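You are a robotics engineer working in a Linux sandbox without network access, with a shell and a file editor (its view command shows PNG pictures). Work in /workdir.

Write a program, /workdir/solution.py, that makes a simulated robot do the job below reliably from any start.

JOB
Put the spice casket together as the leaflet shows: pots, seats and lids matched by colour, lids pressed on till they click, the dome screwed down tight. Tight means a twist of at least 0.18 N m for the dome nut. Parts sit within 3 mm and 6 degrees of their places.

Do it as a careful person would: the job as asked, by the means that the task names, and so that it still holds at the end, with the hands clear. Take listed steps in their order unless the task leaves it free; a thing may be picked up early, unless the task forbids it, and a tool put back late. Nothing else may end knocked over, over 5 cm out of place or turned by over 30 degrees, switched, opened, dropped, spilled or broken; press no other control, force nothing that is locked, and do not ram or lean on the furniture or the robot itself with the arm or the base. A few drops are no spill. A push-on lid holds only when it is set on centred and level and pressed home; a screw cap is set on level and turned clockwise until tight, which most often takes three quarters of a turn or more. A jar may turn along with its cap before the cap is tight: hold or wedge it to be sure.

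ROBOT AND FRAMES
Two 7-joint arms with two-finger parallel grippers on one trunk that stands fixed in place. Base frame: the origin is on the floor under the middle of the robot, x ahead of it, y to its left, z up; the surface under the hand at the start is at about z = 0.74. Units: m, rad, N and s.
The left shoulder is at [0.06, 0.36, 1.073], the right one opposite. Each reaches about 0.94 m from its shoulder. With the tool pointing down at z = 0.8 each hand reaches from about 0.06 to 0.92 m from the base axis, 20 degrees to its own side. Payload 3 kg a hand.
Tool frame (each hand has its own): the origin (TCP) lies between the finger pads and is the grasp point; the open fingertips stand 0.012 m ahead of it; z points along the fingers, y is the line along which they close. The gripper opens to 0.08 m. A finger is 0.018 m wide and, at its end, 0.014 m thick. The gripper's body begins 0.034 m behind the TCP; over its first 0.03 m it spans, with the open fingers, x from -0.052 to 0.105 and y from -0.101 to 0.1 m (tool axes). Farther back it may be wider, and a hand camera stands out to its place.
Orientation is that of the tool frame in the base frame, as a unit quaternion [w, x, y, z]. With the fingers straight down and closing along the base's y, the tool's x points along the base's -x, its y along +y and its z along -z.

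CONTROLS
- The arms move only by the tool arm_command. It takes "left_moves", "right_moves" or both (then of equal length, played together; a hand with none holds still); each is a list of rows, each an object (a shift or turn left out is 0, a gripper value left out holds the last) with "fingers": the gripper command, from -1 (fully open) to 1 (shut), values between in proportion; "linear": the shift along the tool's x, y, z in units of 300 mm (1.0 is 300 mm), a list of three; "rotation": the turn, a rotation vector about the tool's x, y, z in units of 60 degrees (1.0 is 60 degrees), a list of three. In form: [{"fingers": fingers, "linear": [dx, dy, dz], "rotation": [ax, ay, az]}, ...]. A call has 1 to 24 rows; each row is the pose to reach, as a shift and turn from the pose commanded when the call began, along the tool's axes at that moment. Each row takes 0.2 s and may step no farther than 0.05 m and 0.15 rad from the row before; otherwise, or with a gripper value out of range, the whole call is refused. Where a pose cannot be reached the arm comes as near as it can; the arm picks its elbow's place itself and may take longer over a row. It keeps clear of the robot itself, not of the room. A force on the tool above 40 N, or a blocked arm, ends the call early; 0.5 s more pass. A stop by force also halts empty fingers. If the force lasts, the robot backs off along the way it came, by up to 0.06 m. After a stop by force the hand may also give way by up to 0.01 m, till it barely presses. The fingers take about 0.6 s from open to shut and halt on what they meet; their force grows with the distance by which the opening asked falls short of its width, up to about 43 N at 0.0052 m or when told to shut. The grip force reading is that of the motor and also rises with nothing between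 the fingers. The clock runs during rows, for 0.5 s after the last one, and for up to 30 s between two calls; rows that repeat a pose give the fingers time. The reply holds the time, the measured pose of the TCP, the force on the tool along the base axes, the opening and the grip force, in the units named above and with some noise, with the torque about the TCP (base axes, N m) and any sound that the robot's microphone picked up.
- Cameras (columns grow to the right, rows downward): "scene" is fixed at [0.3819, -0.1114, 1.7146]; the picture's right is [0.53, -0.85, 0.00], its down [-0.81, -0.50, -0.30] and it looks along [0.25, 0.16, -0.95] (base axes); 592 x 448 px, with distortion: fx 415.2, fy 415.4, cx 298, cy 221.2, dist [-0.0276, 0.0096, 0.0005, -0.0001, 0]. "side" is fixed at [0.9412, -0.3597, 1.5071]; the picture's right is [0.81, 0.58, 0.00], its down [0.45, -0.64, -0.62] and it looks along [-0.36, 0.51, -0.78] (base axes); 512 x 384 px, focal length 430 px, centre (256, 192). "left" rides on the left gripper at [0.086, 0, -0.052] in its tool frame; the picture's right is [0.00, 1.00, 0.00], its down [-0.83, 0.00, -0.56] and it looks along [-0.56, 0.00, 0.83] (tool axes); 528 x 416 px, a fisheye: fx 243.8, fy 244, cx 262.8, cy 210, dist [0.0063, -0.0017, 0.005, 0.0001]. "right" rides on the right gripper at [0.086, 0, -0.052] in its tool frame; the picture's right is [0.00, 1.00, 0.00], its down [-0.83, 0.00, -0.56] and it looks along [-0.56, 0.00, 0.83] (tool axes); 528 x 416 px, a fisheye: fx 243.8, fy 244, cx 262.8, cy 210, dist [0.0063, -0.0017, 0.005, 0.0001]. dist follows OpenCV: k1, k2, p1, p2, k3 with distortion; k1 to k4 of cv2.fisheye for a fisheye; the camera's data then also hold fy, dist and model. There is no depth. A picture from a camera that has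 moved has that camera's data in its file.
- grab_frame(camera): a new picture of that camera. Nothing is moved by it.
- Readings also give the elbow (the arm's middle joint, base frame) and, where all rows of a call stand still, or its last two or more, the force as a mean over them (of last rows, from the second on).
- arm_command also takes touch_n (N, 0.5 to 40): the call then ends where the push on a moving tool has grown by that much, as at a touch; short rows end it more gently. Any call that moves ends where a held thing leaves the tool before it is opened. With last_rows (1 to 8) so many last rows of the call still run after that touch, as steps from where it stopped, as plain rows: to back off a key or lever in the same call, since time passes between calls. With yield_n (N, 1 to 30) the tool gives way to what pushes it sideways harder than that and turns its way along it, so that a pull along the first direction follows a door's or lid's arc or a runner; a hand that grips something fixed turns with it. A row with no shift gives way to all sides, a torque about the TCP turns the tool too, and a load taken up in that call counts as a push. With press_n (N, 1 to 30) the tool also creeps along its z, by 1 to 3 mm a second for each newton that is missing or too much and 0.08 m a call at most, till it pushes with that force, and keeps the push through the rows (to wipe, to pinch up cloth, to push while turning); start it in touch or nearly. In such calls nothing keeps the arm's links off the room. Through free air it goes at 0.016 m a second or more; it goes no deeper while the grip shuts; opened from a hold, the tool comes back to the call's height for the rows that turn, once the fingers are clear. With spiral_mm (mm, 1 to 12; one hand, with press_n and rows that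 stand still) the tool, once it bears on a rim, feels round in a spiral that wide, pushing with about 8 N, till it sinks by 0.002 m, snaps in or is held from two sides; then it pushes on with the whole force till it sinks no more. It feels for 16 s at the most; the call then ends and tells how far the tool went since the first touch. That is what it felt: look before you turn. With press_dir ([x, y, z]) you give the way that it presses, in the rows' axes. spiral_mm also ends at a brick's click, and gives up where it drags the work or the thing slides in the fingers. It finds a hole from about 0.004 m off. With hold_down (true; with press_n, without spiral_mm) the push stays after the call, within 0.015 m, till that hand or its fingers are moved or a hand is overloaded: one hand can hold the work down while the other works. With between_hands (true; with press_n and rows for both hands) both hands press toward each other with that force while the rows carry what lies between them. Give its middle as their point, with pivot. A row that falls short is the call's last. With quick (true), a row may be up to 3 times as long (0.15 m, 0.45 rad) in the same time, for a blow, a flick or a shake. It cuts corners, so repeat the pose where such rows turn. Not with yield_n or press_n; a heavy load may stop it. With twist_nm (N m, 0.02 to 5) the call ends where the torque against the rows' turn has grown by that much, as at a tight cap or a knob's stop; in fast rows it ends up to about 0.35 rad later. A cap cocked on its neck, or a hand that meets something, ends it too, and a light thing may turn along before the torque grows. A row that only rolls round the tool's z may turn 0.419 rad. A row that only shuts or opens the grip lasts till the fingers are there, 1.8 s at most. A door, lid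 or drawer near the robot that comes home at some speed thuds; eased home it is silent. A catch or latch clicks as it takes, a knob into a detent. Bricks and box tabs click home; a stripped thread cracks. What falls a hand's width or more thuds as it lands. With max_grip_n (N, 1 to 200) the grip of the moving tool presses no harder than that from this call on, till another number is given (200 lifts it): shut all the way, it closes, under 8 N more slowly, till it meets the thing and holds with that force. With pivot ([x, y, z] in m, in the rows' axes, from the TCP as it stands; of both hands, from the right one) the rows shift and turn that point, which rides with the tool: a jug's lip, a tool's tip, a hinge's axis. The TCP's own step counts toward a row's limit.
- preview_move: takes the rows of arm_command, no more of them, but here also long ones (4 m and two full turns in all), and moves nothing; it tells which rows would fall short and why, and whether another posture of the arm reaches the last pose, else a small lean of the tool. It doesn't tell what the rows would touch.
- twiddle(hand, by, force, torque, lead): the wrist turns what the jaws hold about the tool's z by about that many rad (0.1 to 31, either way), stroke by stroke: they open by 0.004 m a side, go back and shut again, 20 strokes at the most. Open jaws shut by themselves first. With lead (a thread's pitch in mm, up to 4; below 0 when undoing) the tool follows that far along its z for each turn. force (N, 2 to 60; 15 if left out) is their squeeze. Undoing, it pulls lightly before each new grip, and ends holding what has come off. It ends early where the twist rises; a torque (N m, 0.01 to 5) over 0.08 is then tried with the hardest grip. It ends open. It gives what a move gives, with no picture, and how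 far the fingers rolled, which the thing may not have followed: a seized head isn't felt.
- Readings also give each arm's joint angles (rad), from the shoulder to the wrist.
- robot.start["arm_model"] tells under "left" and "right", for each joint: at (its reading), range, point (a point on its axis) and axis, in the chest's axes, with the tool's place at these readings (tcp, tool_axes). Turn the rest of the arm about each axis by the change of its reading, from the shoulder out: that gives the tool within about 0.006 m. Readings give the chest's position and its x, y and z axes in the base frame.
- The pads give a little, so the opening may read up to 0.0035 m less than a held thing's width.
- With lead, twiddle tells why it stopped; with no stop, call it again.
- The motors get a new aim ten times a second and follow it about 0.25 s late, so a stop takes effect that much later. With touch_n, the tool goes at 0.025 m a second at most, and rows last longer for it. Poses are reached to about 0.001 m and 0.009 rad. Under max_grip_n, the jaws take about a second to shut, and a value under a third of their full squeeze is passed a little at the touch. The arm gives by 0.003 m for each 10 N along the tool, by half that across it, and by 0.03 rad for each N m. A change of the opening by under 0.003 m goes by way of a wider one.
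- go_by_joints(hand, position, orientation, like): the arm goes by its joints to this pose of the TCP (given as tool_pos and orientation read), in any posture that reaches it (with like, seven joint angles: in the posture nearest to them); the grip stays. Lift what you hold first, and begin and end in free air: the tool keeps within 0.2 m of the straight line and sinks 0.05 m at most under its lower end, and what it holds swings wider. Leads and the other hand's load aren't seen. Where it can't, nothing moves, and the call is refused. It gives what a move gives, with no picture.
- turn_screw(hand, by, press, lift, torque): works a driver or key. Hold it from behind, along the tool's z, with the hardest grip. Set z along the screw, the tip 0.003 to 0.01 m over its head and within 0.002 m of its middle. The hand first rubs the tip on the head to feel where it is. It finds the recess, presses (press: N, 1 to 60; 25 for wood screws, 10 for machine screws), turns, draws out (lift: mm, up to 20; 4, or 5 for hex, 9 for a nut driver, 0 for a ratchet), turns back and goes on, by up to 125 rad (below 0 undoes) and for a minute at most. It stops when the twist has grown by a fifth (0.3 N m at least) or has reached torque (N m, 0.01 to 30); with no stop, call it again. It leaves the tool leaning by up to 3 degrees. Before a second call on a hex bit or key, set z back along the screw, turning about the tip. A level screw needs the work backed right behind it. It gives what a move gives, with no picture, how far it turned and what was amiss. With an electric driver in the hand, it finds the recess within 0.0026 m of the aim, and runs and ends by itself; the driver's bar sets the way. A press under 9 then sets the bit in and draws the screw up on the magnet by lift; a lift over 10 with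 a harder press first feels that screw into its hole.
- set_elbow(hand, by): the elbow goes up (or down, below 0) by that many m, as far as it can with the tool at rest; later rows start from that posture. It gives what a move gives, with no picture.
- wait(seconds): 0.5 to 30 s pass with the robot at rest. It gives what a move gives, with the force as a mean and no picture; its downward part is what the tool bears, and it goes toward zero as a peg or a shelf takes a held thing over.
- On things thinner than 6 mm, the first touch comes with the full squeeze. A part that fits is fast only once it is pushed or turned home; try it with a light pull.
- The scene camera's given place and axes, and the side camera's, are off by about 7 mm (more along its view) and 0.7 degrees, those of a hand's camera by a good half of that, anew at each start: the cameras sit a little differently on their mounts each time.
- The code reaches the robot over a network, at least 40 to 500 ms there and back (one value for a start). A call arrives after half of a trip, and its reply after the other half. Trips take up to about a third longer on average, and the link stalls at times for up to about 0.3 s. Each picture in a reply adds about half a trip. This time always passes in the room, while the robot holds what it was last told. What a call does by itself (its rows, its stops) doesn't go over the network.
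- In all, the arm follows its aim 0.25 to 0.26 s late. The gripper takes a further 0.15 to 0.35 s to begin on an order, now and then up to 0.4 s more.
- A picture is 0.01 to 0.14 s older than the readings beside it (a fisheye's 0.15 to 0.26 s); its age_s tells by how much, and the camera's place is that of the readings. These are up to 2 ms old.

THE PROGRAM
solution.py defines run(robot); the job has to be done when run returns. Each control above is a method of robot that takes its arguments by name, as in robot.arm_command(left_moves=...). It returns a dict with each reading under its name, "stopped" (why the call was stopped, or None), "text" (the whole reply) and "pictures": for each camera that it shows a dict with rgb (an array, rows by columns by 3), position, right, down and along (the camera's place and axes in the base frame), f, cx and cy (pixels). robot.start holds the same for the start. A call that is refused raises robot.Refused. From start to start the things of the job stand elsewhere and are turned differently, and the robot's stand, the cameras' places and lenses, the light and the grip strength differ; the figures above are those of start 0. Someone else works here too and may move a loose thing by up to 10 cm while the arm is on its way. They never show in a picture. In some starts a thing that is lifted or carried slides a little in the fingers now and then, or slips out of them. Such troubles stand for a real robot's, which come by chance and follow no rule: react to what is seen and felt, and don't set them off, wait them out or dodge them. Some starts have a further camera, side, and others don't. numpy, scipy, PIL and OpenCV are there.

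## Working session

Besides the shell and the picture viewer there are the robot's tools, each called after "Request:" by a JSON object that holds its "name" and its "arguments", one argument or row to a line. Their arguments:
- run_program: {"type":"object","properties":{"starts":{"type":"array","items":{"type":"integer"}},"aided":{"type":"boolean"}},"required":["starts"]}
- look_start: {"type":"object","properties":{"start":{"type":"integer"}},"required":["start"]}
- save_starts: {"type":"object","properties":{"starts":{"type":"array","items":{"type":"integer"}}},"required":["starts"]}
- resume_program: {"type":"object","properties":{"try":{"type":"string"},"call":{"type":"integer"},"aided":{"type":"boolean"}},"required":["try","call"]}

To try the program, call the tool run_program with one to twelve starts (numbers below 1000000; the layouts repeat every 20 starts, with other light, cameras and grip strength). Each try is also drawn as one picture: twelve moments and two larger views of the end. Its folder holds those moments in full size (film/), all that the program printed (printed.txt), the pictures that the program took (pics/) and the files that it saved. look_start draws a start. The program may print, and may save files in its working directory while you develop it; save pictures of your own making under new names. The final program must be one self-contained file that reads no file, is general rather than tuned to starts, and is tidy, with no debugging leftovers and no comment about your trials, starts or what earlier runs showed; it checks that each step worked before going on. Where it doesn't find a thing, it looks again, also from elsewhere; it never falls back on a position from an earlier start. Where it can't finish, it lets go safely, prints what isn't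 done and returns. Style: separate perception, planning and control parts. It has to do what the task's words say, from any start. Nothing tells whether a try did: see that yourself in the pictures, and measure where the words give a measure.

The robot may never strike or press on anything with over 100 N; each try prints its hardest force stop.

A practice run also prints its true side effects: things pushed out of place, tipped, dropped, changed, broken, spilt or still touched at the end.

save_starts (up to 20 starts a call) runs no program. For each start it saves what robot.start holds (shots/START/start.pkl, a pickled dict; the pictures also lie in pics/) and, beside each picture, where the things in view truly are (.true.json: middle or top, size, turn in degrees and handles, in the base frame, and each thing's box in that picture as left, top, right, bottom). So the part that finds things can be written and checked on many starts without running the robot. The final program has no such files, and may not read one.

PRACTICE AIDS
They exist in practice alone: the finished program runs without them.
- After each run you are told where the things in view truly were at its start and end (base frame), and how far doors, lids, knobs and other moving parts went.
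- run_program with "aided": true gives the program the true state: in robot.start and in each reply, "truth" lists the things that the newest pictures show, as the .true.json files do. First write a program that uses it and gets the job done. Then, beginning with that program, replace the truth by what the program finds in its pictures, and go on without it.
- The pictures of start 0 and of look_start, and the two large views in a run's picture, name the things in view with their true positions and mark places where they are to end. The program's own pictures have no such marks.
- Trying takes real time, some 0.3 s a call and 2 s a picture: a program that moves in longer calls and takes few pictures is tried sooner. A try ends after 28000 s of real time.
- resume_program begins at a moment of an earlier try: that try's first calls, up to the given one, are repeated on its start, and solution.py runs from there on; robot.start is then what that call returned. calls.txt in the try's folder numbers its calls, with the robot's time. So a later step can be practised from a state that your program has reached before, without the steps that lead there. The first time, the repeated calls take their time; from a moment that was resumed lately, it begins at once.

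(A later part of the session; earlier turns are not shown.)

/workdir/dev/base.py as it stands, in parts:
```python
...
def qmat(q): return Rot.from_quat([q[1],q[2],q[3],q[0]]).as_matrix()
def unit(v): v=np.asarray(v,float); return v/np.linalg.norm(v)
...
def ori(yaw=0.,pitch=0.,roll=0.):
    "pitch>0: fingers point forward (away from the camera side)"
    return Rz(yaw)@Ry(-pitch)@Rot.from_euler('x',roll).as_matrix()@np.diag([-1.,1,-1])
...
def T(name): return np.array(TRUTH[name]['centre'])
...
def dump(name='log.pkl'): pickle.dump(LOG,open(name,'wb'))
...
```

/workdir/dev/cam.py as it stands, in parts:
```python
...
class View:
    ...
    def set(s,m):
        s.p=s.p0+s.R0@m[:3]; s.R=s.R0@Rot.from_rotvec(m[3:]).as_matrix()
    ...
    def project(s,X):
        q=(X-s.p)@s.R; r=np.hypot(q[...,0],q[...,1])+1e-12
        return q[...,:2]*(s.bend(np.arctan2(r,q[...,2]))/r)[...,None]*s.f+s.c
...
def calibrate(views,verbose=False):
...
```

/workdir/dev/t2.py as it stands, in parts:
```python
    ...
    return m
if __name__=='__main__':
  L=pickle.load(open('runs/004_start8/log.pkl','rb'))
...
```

```bash
cd /workdir; D=runs/005_start13; grep -v "| None | stops so far" $D/printed.txt | cut -c1-260; grep -E "^(grip|weight)" $D/printed.txt | cut -c1-170; cat > sheet.py <<'E'
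import sys,pickle,cv2,numpy as np
# sheet.py log out cols scale crop(x0,y0,x1,y1 in the turned picture) idx...
L=pickle.load(open(sys.argv[1],'rb')); out=sys.argv[2]; cols=int(sys.argv[3]); sc=float(sys.argv[4]); x0,y0,x1,y1=map(int,sys.argv[5].split(','))
ims=[]
for i in map(int,sys.argv[6:]):
    im=np.ascontiguousarray(L[i]['pic']['rgb'][::-1,::-1,::-1][y0:y1,x0:x1]); im=cv2.resize(im,None,fx=sc,fy=sc,interpolation=cv2.INTER_CUBIC)
    cv2.putText(im,f"{i} {L[i]['tag']}",(5,20),0,0.6,(0,255,255),2); ims.append(im)
while len(ims)%cols: ims.append(np.zeros_like(ims[0]))
cv2.imwrite(out,np.vstack([np.hstack(ims[i:i+cols]) for i in range(0,len(ims),cols)]))
E
python3 sheet.py $D/log.pkl v/a.png 6 1.15 120,30,408,330 18 19 20 22 23 24 27 28 29 31 32 33 36 37 38 40 41 42
```

```text
grip r t 69.7 p [ 0.4738 -0.0399  0.7728] err [-0.2  0.1 -0.2] rot [-0.002 -0.004  0.   ] F [0.1, -1.2, -0.2] T [0.02, -0.04, 0.01] w 0.0439 18.6 | None | 
weight r t 74.3 p [ 0.4745 -0.0403  0.9502] err [ 0.5 -0.3  0.2] rot [-0.002 -0.004  0.   ] F [-0.1, 0.7, -0.6] T [0.01, 0.01, 0.02] w 0.0436 18.7 | None | 
put r t 105.2 p [ 0.4743 -0.0391  0.7725] err [0.3 0.9 2.5] rot [-0.002 -0.004 -0.002] F [0.5, 0.1, 0.5] T [-0.04, 0.01, -0.02] w 0.0436 18.6 | stopped in row 5 (right hand): the force on the tool changed by as much as was asked; the commanded pose now lies on
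grip r t 122.5 p [ 0.5399 -0.0558  0.7758] err [-0.1  0.2 -0.2] rot [-0.004 -0.006  0.   ] F [-0.1, -0.4, 0.4] T [0.03, -0.01, 0.01] w 0.0131 17.3 | None | 
weight r t 127.1 p [ 0.5394 -0.0562  0.9497] err [-0.6 -0.2 -0.3] rot [-0.004 -0.006  0.   ] F [1.0, -0.9, 0.2] T [0.0, 0.03, 0.0] w 0.0131 17.5 | None | 
put r t 159.2 p [ 0.5399 -0.0554  0.776 ] err [-0.1  0.6  3. ] rot [-0.002 -0.008 -0.002] F [0.1, -0.1, 0.3] T [0.01, -0.03, -0.01] w 0.0131 17.2 | stopped in row 5 (right hand): the force on the tool changed by as much as was asked; the commanded pose now lie
grip r t 176.8 p [ 0.752  -0.1268  0.7639] err [-2.   6.2  3.9] rot [0.007 0.004 0.005] F [0.2, -3.2, 2.8] T [-0.05, -0.02, 0.07] w 0.0582 0.0 | stopped in row 1 (right hand): the force on the tool passed its limit at 40 N (the readings are from after the stop
! r t 210.4 p [ 0.7549 -0.1335  0.7822] err [ 0.9 -0.5 12.2] rot [-0.004  0.001  0.003] F [-0.6, 0.2, 3.2] T [-0.01, 0.03, -0.03] w 0.0001 0.0 | stopped in row 4 (right hand): the force on the tool passed its limit at 40 N (the readings are from after the stop
put r t 211.4 p [ 0.7548 -0.1336  0.7822] err [ 0.8 -0.6 25.2] rot [0. 0. 0.] F [0.7, 0.5, 0.3] T [0.02, 0.03, -0.01] w 0.0001 0.0 | stopped in row 2 (right hand): the force on the tool changed by as much as was asked; the commanded pose now lies on the row's 
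grip r t 69.7 p [ 0.4738 -0.0399  0.7728] err [-0.2  0.1 -0.2] rot [-0.002 -0.004  0.   ] F [0.1, -1.2, -0.2] T [0.02, -0.04, 0.01] w 0.0439 18.6 | None | 
weight r t 74.3 p [ 0.4745 -0.0403  0.9502] err [ 0.5 -0.3  0.2] rot [-0.002 -0.004  0.   ] F [-0.1, 0.7, -0.6] T [0.01, 0.01, 0.02] w 0.0436 18.7 | None | 
grip r t 122.5 p [ 0.5399 -0.0558  0.7758] err [-0.1  0.2 -0.2] rot [-0.004 -0.006  0.   ] F [-0.1, -0.4, 0.4] T [0.03, -0.01, 0.01] w 0.0131 17.3 | None | 
weight r t 127.1 p [ 0.5394 -0.0562  0.9497] err [-0.6 -0.2 -0.3] rot [-0.004 -0.006  0.   ] F [1.0, -0.9, 0.2] T [0.0, 0.03, 0.0] w 0.0131 17.5 | None | 
grip r t 176.8 p [ 0.752  -0.1268  0.7639] err [-2.   6.2  3.9] rot [0.007 0.004 0.005] F [0.2, -3.2, 2.8] T [-0.05, -0.02, 0.07] w 0.0582 0.0 | stopped in row 1 (right h
weight r t 181.8 p [ 0.7536 -0.132   0.95  ] err [-0.4  1.   0. ] rot [-0.008 -0.     0.001] F [-0.1, 0.0, 0.2] T [0.02, 0.02, 0.0] w 0.0001 1.0 | None | stops so far: 1,
```

View /workdir/v/a.png

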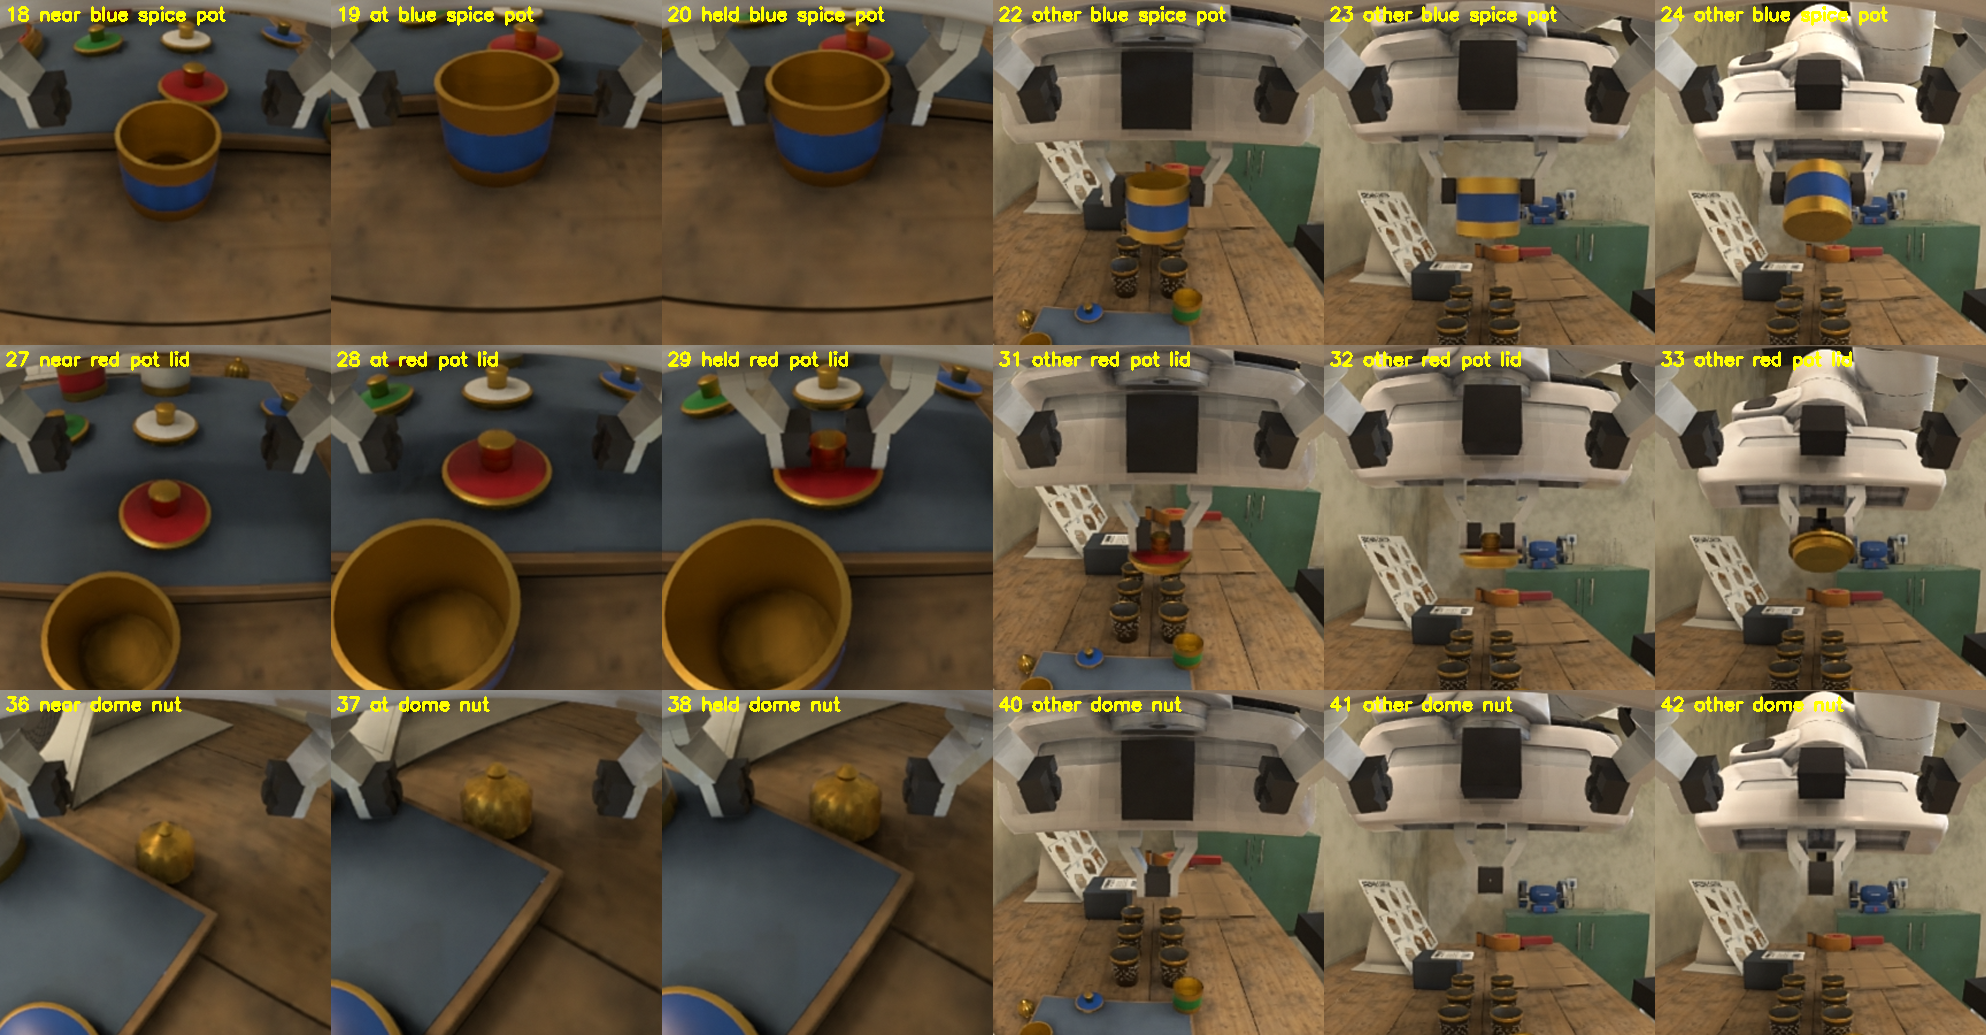

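```bash
cd /workdir; cat > dev/meas.py <<'E'
import sys; sys.path.insert(0,'dev')
from cam import *
from base import qmat,unit
def load(path):
    L=pickle.load(open(path,'rb')); V=[View(e['pic']) for e in L]; M={}
    for side in ('left','right'):
        C=[v for v,e in zip(V,L) if e['cam']==side and e['tag']=='cal']
        if C:
            M[side],X=calibrate(C,True)
            for v,e in zip(V,L):
                if e['cam']==side: v.set(M[side])
    return L,V
def rect(v,o,ex,ez,xr,zr,pp=10,grid=5):
    xs=np.arange(xr[0],xr[1],1/pp); zs=np.arange(zr[1],zr[0],-1/pp)
    X=o+xs[None,:,None]*ex/1000+zs[:,None,None]*ez/1000
    uv=v.project(X).astype(np.float32); im=cv2.remap(np.ascontiguousarray(v.rgb[...,::-1]),uv[...,0],uv[...,1],cv2.INTER_CUBIC)
    g=im.copy()
    for x in range(int(np.ceil(xr[0]/grid))*grid,xr[1],grid):
        u=int((x-xr[0])*pp); cv2.line(g,(u,0),(u,len(zs)),(255,255,255),1)
        if x%(2*grid)==0: cv2.putText(im,str(x),(u+1,12),0,0.4,(0,255,255),1)
    for z in range(int(np.ceil(zr[0]/grid))*grid,zr[1],grid):
        u=int((zr[1]-z)*pp); cv2.line(g,(0,u),(len(xs),u),(255,255,255),1); cv2.putText(im,str(z),(1,u-1),0,0.4,(0,255,255),1)
    return cv2.addWeighted(im,0.8,g,0.2,0)
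def side(v,o,axis,xr,zr,pp=10,grid=5):
    ex=unit(np.cross(o-v.p,axis)); return rect(v,o,ex,axis,xr,zr,pp,grid)
E
cat > dev/t3.py <<'E'
from meas import *
L,V=load('runs/005_start13/log.pkl')
pickle.dump((L,V),open('v/c13.pkl','wb'))
ims=[]
for i in (22,23,24,31,32,33):
    r=L[i]['read']; p=np.array(r['right_tool_pos']); R=qmat(r['right_orientation'])
    print(np.round(R.T@(V[i].p-p),3))
    ims.append(side(V[i],p,-R[:,2],(-40,40),(-45,25),8))
cv2.imwrite('v/a.png',np.vstack([np.hstack(ims[:3]),np.hstack(ims[3:])]))
E
python3 dev/t3.py
```

```text
4151 2987 rms 0.26 [-0.77  0.51 -4.1   2.4  -1.71 -5.13] sd [0.05 0.08 0.21 0.2  0.15 0.3 ]
3769 2362 rms 0.30 [-0.61  0.21 -4.45 -7.    4.54 -0.27] sd [0.07 0.1  0.3  0.25 0.2  0.4 ]
[-0.182  0.002 -0.061]
[-0.195  0.003  0.005]
[-0.157  0.002  0.114]
[-0.181 -0.001 -0.06 ]
[-0.195 -0.001  0.005]
[-0.159 -0.001  0.115]
```

View /workdir/v/a.png

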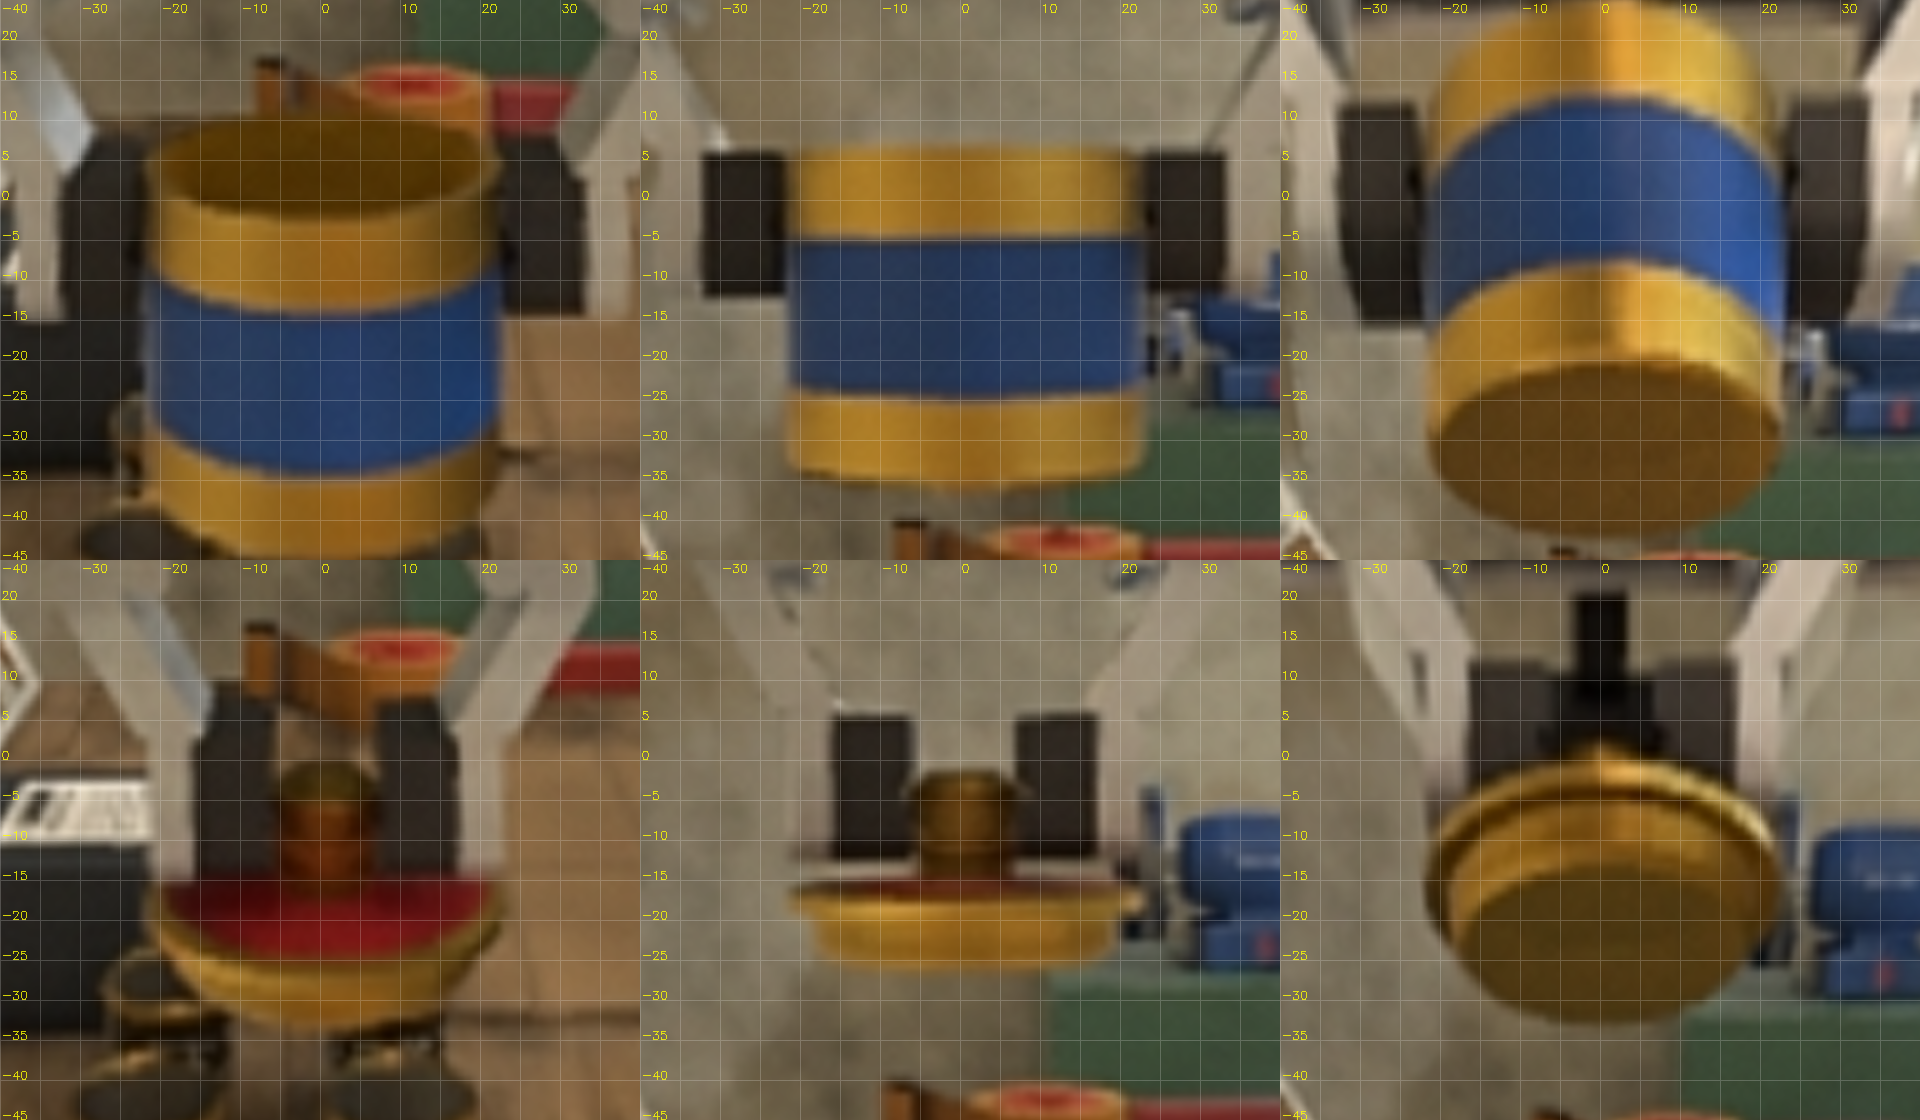

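```bash
cd /workdir; cat > dev/t4.py <<'E'
from meas import *
L,V=load('runs/004_start8/log.pkl')
pickle.dump((L,V),open('v/c8.pkl','wb'))
Z=np.array([0,0,1.]); X=np.array([1.,0,0]); Y=np.array([0,1.,0])
d=np.array([0.717,0.150,0.752]); o=np.array([0.719,0.337,0.752])
for i in range(11,21): print(i,L[i]['tag'],np.round(V[i].p,3))
a=side(V[13],d,Z,(-90,90),(-10,120),5); b=side(V[18],o,Z,(-90,90),(-10,120),5)
c=rect(V[14],d+Z*0.008,-Y,X,(-90,90),(-85,85),5); e=rect(V[19],o+Z*0.089,-Y,X,(-22.5,22.5),(-21.25,21.25),20) if 0 else rect(V[19],o+Z*0.089,-Y,X,(-45,45),(-42,43),10)
cv2.imwrite('v/a.png',np.vstack([np.hstack([a,b]),np.hstack([c,e])]))
E
python3 dev/t4.py
```

```text
7179 4539 rms 0.30 [ 1.33  3.5  -2.5   3.74 -1.54 -3.24] sd [0.06 0.08 0.13 0.19 0.19 0.34]
11729 9204 rms 0.28 [ 2.17 -2.91  2.29  1.56 -0.32  2.19] sd [0.04 0.06 0.09 0.16 0.13 0.26]
11 side [0.502 0.127 0.931]
12 side [0.508 0.131 0.834]
13 side [0.516 0.134 0.795]
14 top [0.673 0.142 0.942]
15 top [0.613 0.137 0.936]
16 side [0.49  0.316 0.935]
17 side [0.495 0.319 0.837]
18 side [0.506 0.321 0.8  ]
19 top [0.663 0.33  0.946]
20 top [0.601 0.322 0.941]
```

View /workdir/v/a.png

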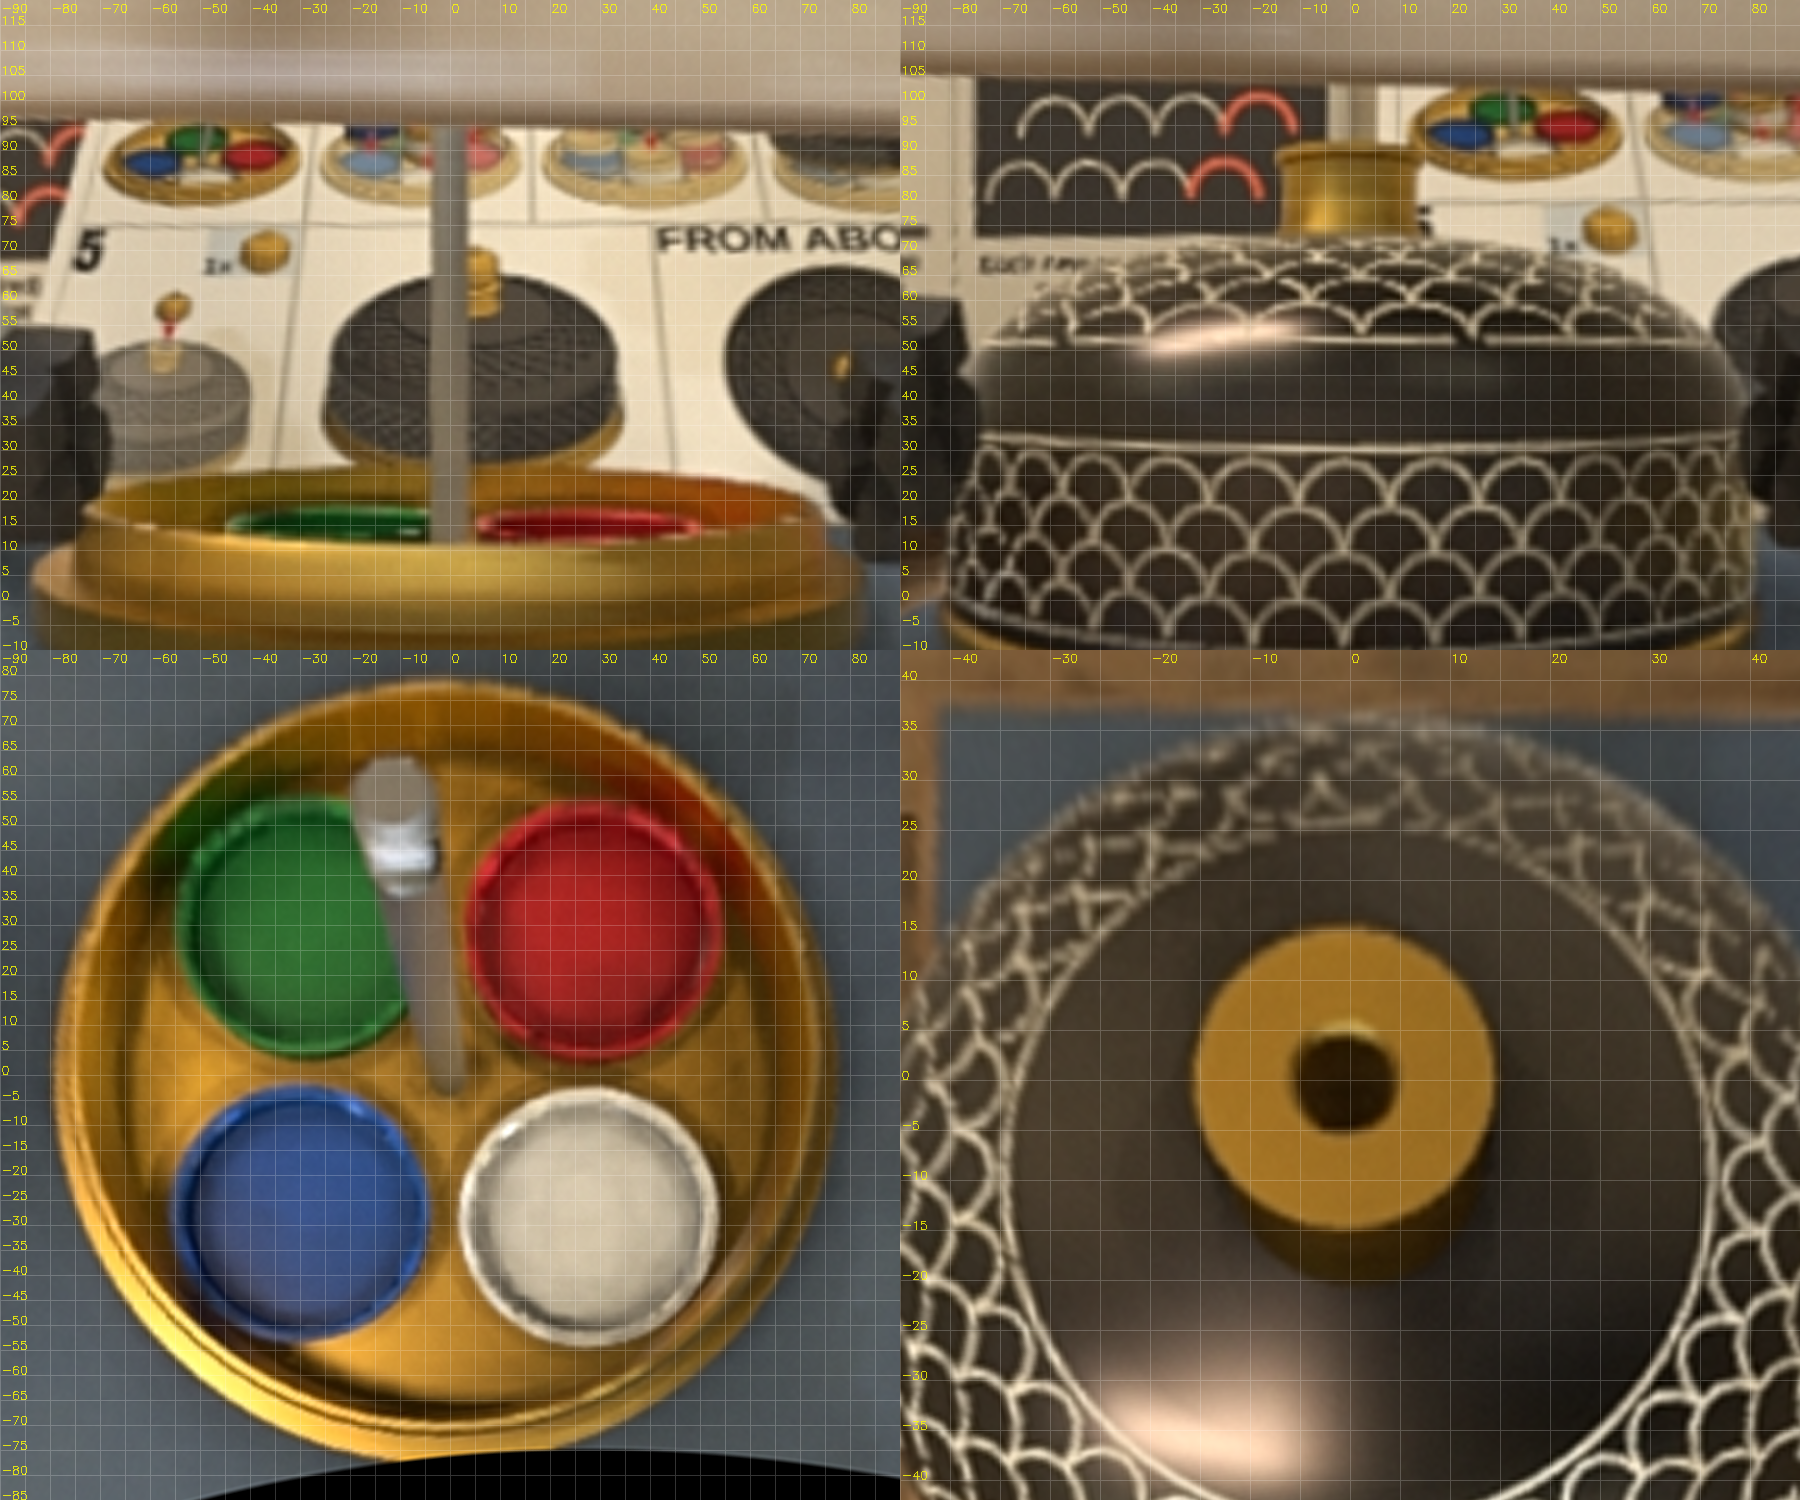

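```bash
cd /workdir; cat > dev/t5.py <<'E'
from meas import *
from scipy.ndimage import map_coordinates, gaussian_filter
from scipy.optimize import minimize
L,V=pickle.load(open('v/c8.pkl','rb'))
def grads(v):
    f=np.log(v.rgb.astype(np.float32)+12); f=cv2.GaussianBlur(f,(0,0),0.5)
    return cv2.Sobel(f,-1,1,0)/8,cv2.Sobel(f,-1,0,1)/8
def evidence(views,o,rs,zs,n=90):
    a=np.linspace(0,2*np.pi,n,endpoint=False); e=np.c_[np.cos(a),np.sin(a),0*a]; t=np.c_[-np.sin(a),np.cos(a),0*a]
    P=o+(rs[None,:,None,None]*e+zs[:,None,None,None]*np.array([0,0,1.]))/1000; S=0
    for v in views:
        gx,gy=grads(v); uv=v.project(P); d=v.project(P+t*1e-4)-uv; d/=np.linalg.norm(d,axis=-1,keepdims=True)
        m=uv.reshape(-1,n,2).astype(np.float32); d=d.reshape(-1,n,2)
        out=[]
        for k in range(0,len(m),20000):
            a_=cv2.remap(gx,m[k:k+20000,:,0],m[k:k+20000,:,1],cv2.INTER_LINEAR); b_=cv2.remap(gy,m[k:k+20000,:,0],m[k:k+20000,:,1],cv2.INTER_LINEAR); dd=d[k:k+20000]
            g=np.linalg.norm(a_*dd[...,1:2]-b_*dd[...,0:1],axis=-1)-np.linalg.norm(a_*dd[...,0:1]+b_*dd[...,1:2],axis=-1)
            out.append(np.clip(g,0,0.3).mean(1))
        S=S+np.concatenate(out).reshape(len(zs),len(rs))
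    return S/len(views)
def fitc(views,o,r,z):
    f=lambda x:-evidence(views,o+np.r_[x[:2],0]/1000,np.array([x[2]]),np.array([x[3]]))[0,0]
    s=minimize(f,[0,0,r,z],method='Nelder-Mead',options=dict(initial_simplex=np.array([0,0,r,z])+np.r_[np.zeros((1,4)),np.eye(4)*0.7],xatol=0.02))
    return np.round(s.x,2),round(-s.fun,3)
def show(S,rs,zs,k):
    im=cv2.applyColorMap(np.clip((S-S.min())/(S.max()-S.min())*255,0,255).astype(np.uint8)[::-1],cv2.COLORMAP_TURBO); im=cv2.resize(im,None,fx=k,fy=k,interpolation=cv2.INTER_CUBIC)
    for i,r in enumerate(rs):
        if abs(r/5-round(r/5))<1e-6: cv2.putText(im,'|%d'%r,(i*k+k//2-2,12),0,0.4,(255,255,255),1)
    for i,z in enumerate(zs[::-1]):
        if abs(z/5-round(z/5))<1e-6: cv2.putText(im,'-%d'%z,(0,i*k+k//2+4),0,0.4,(255,255,255),1)
    return im
if __name__=='__main__':
    d=np.array([0.717,0.152,0.752]); o=np.array([0.719,0.3385,0.752]); W=[V[i] for i in (7,8,9,10,11,12,14,15,19,20)]
    rs=np.arange(55,85,0.25); zs=np.arange(-4,28,0.25); a=show(evidence(W,d,rs,zs),rs,zs,5)
    s=d+np.array([-0.0285,0.028,0]); rs2=np.arange(10,40,0.25); b=show(evidence(W,s,rs2,zs),rs2,zs,5)
    rs3=np.arange(2,80,0.5); zs3=np.arange(-4,95,0.5); c=show(evidence([V[i] for i in (8,9,10,11,14,15,16,17,19,20)],o,rs3,zs3),rs3,zs3,4); c=cv2.resize(c,None,fx=a.shape[0]/c.shape[0],fy=a.shape[0]/c.shape[0])
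    cv2.imwrite('v/a.png',np.hstack([a,b,c]))
    for sx,sy in ((1,1),(1,-1),(-1,1),(-1,-1)): print(sx,sy,fitc(W,d+np.array([sx,sy,0])*0.0283,25.3,11))
    print(fitc([V[i] for i in (14,15,16,19,20)],o,15,89))
    for side,idx in (('left',range(0,11)),('right',range(21,32))):
        for c in ([0.795,0.014],[0.633,-0.136],[0.635,0.016],[0.794,-0.062]):
            print(side,c,fitc([V[i] for i in idx],np.r_[c,0.752],22,38))
E
python3 dev/t5.py
```

```text
1 1 (array([ 0.1 , -1.8 , 25.38, 11.93]), np.float64(0.225))
1 -1 (array([-0.63, -2.38, 25.33, 11.66]), np.float64(0.228))
-1 1 (array([ 0.21, -1.41, 25.39, 12.46]), np.float64(0.263))
-1 -1 (array([-0.04, -0.81, 25.64, 11.84]), np.float64(0.279))
(array([ 0.55, -0.92, 14.81, 88.79]), np.float64(0.22))
left [0.795, 0.014] (array([-0.31, -0.3 , 19.07, 37.66]), np.float64(0.267))
left [0.633, -0.136] (array([-0.4 ,  1.53, 19.16, 37.28]), np.float64(0.17))
left [0.635, 0.016] (array([-0.34,  0.44, 19.79, 37.46]), np.float64(0.271))
left [0.794, -0.062] (array([-0.08,  0.27, 18.7 , 37.8 ]), np.float64(0.281))
right [0.795, 0.014] (array([ 0.97, -0.09, 19.96, 38.1 ]), np.float64(0.243))
right [0.633, -0.136] (array([-0.17, -0.18, 22.17, 38.06]), np.float64(0.25))
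right [0.635, 0.016] (array([2.000e-02, 2.000e-02, 2.247e+01, 3.804e+01]), np.float64(0.273))
right [0.794, -0.062] (array([-0.34, -0.64, 20.81, 36.65]), np.float64(0.258))
```

View /workdir/v/a.png

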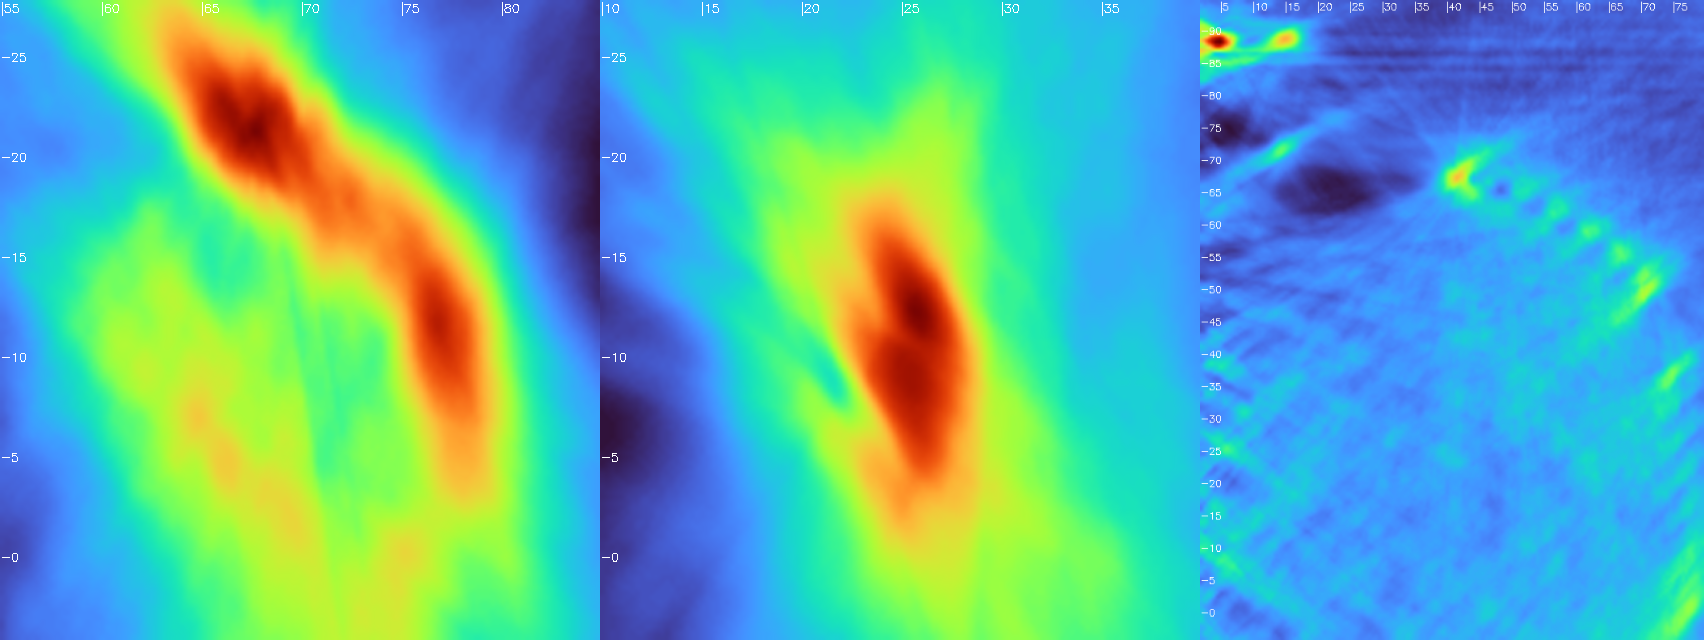

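```bash
cd /workdir; cat > dev/t6.py <<'E'
from meas import *
from base import ori
import json
def ld(f):
    d=json.load(open(f+'.json')); d['rgb']=cv2.imread(f+'.png')[...,::-1]; return View(d)
v=ld('runs/003_start0/pics/026_right'); R=ori(); p=np.array([0.5509,0.1002,0.9989])
a=rect(v,p,R[:,0],-R[:,2],(-90,130),(-20,150),4,10)
L,V=pickle.load(open('v/c13.pkl','rb')); r=L[22]['read']; p=np.array(r['right_tool_pos']); R=qmat(r['right_orientation'])
b=rect(V[22],p-R[:,0]*0.052,R[:,1],-R[:,2],(-110,110),(-20,150),4,10)
c=rect(V[23],p-R[:,0]*0.0,R[:,1],-R[:,2],(-110,110),(-20,80),4,10)
n=np.array([0.754,-0.133,0.74]); Z=np.array([0,0,1.])
d=np.hstack([side(V[37],n,Z,(-22,22),(-10,30),10),side(V[36],n,Z,(-22,22),(-10,30),10)])
cv2.imwrite('v/a.png',np.vstack([np.hstack([a,b]),np.hstack([c,d])]))
E
python3 dev/t6.py
```

```text
(no output)
```

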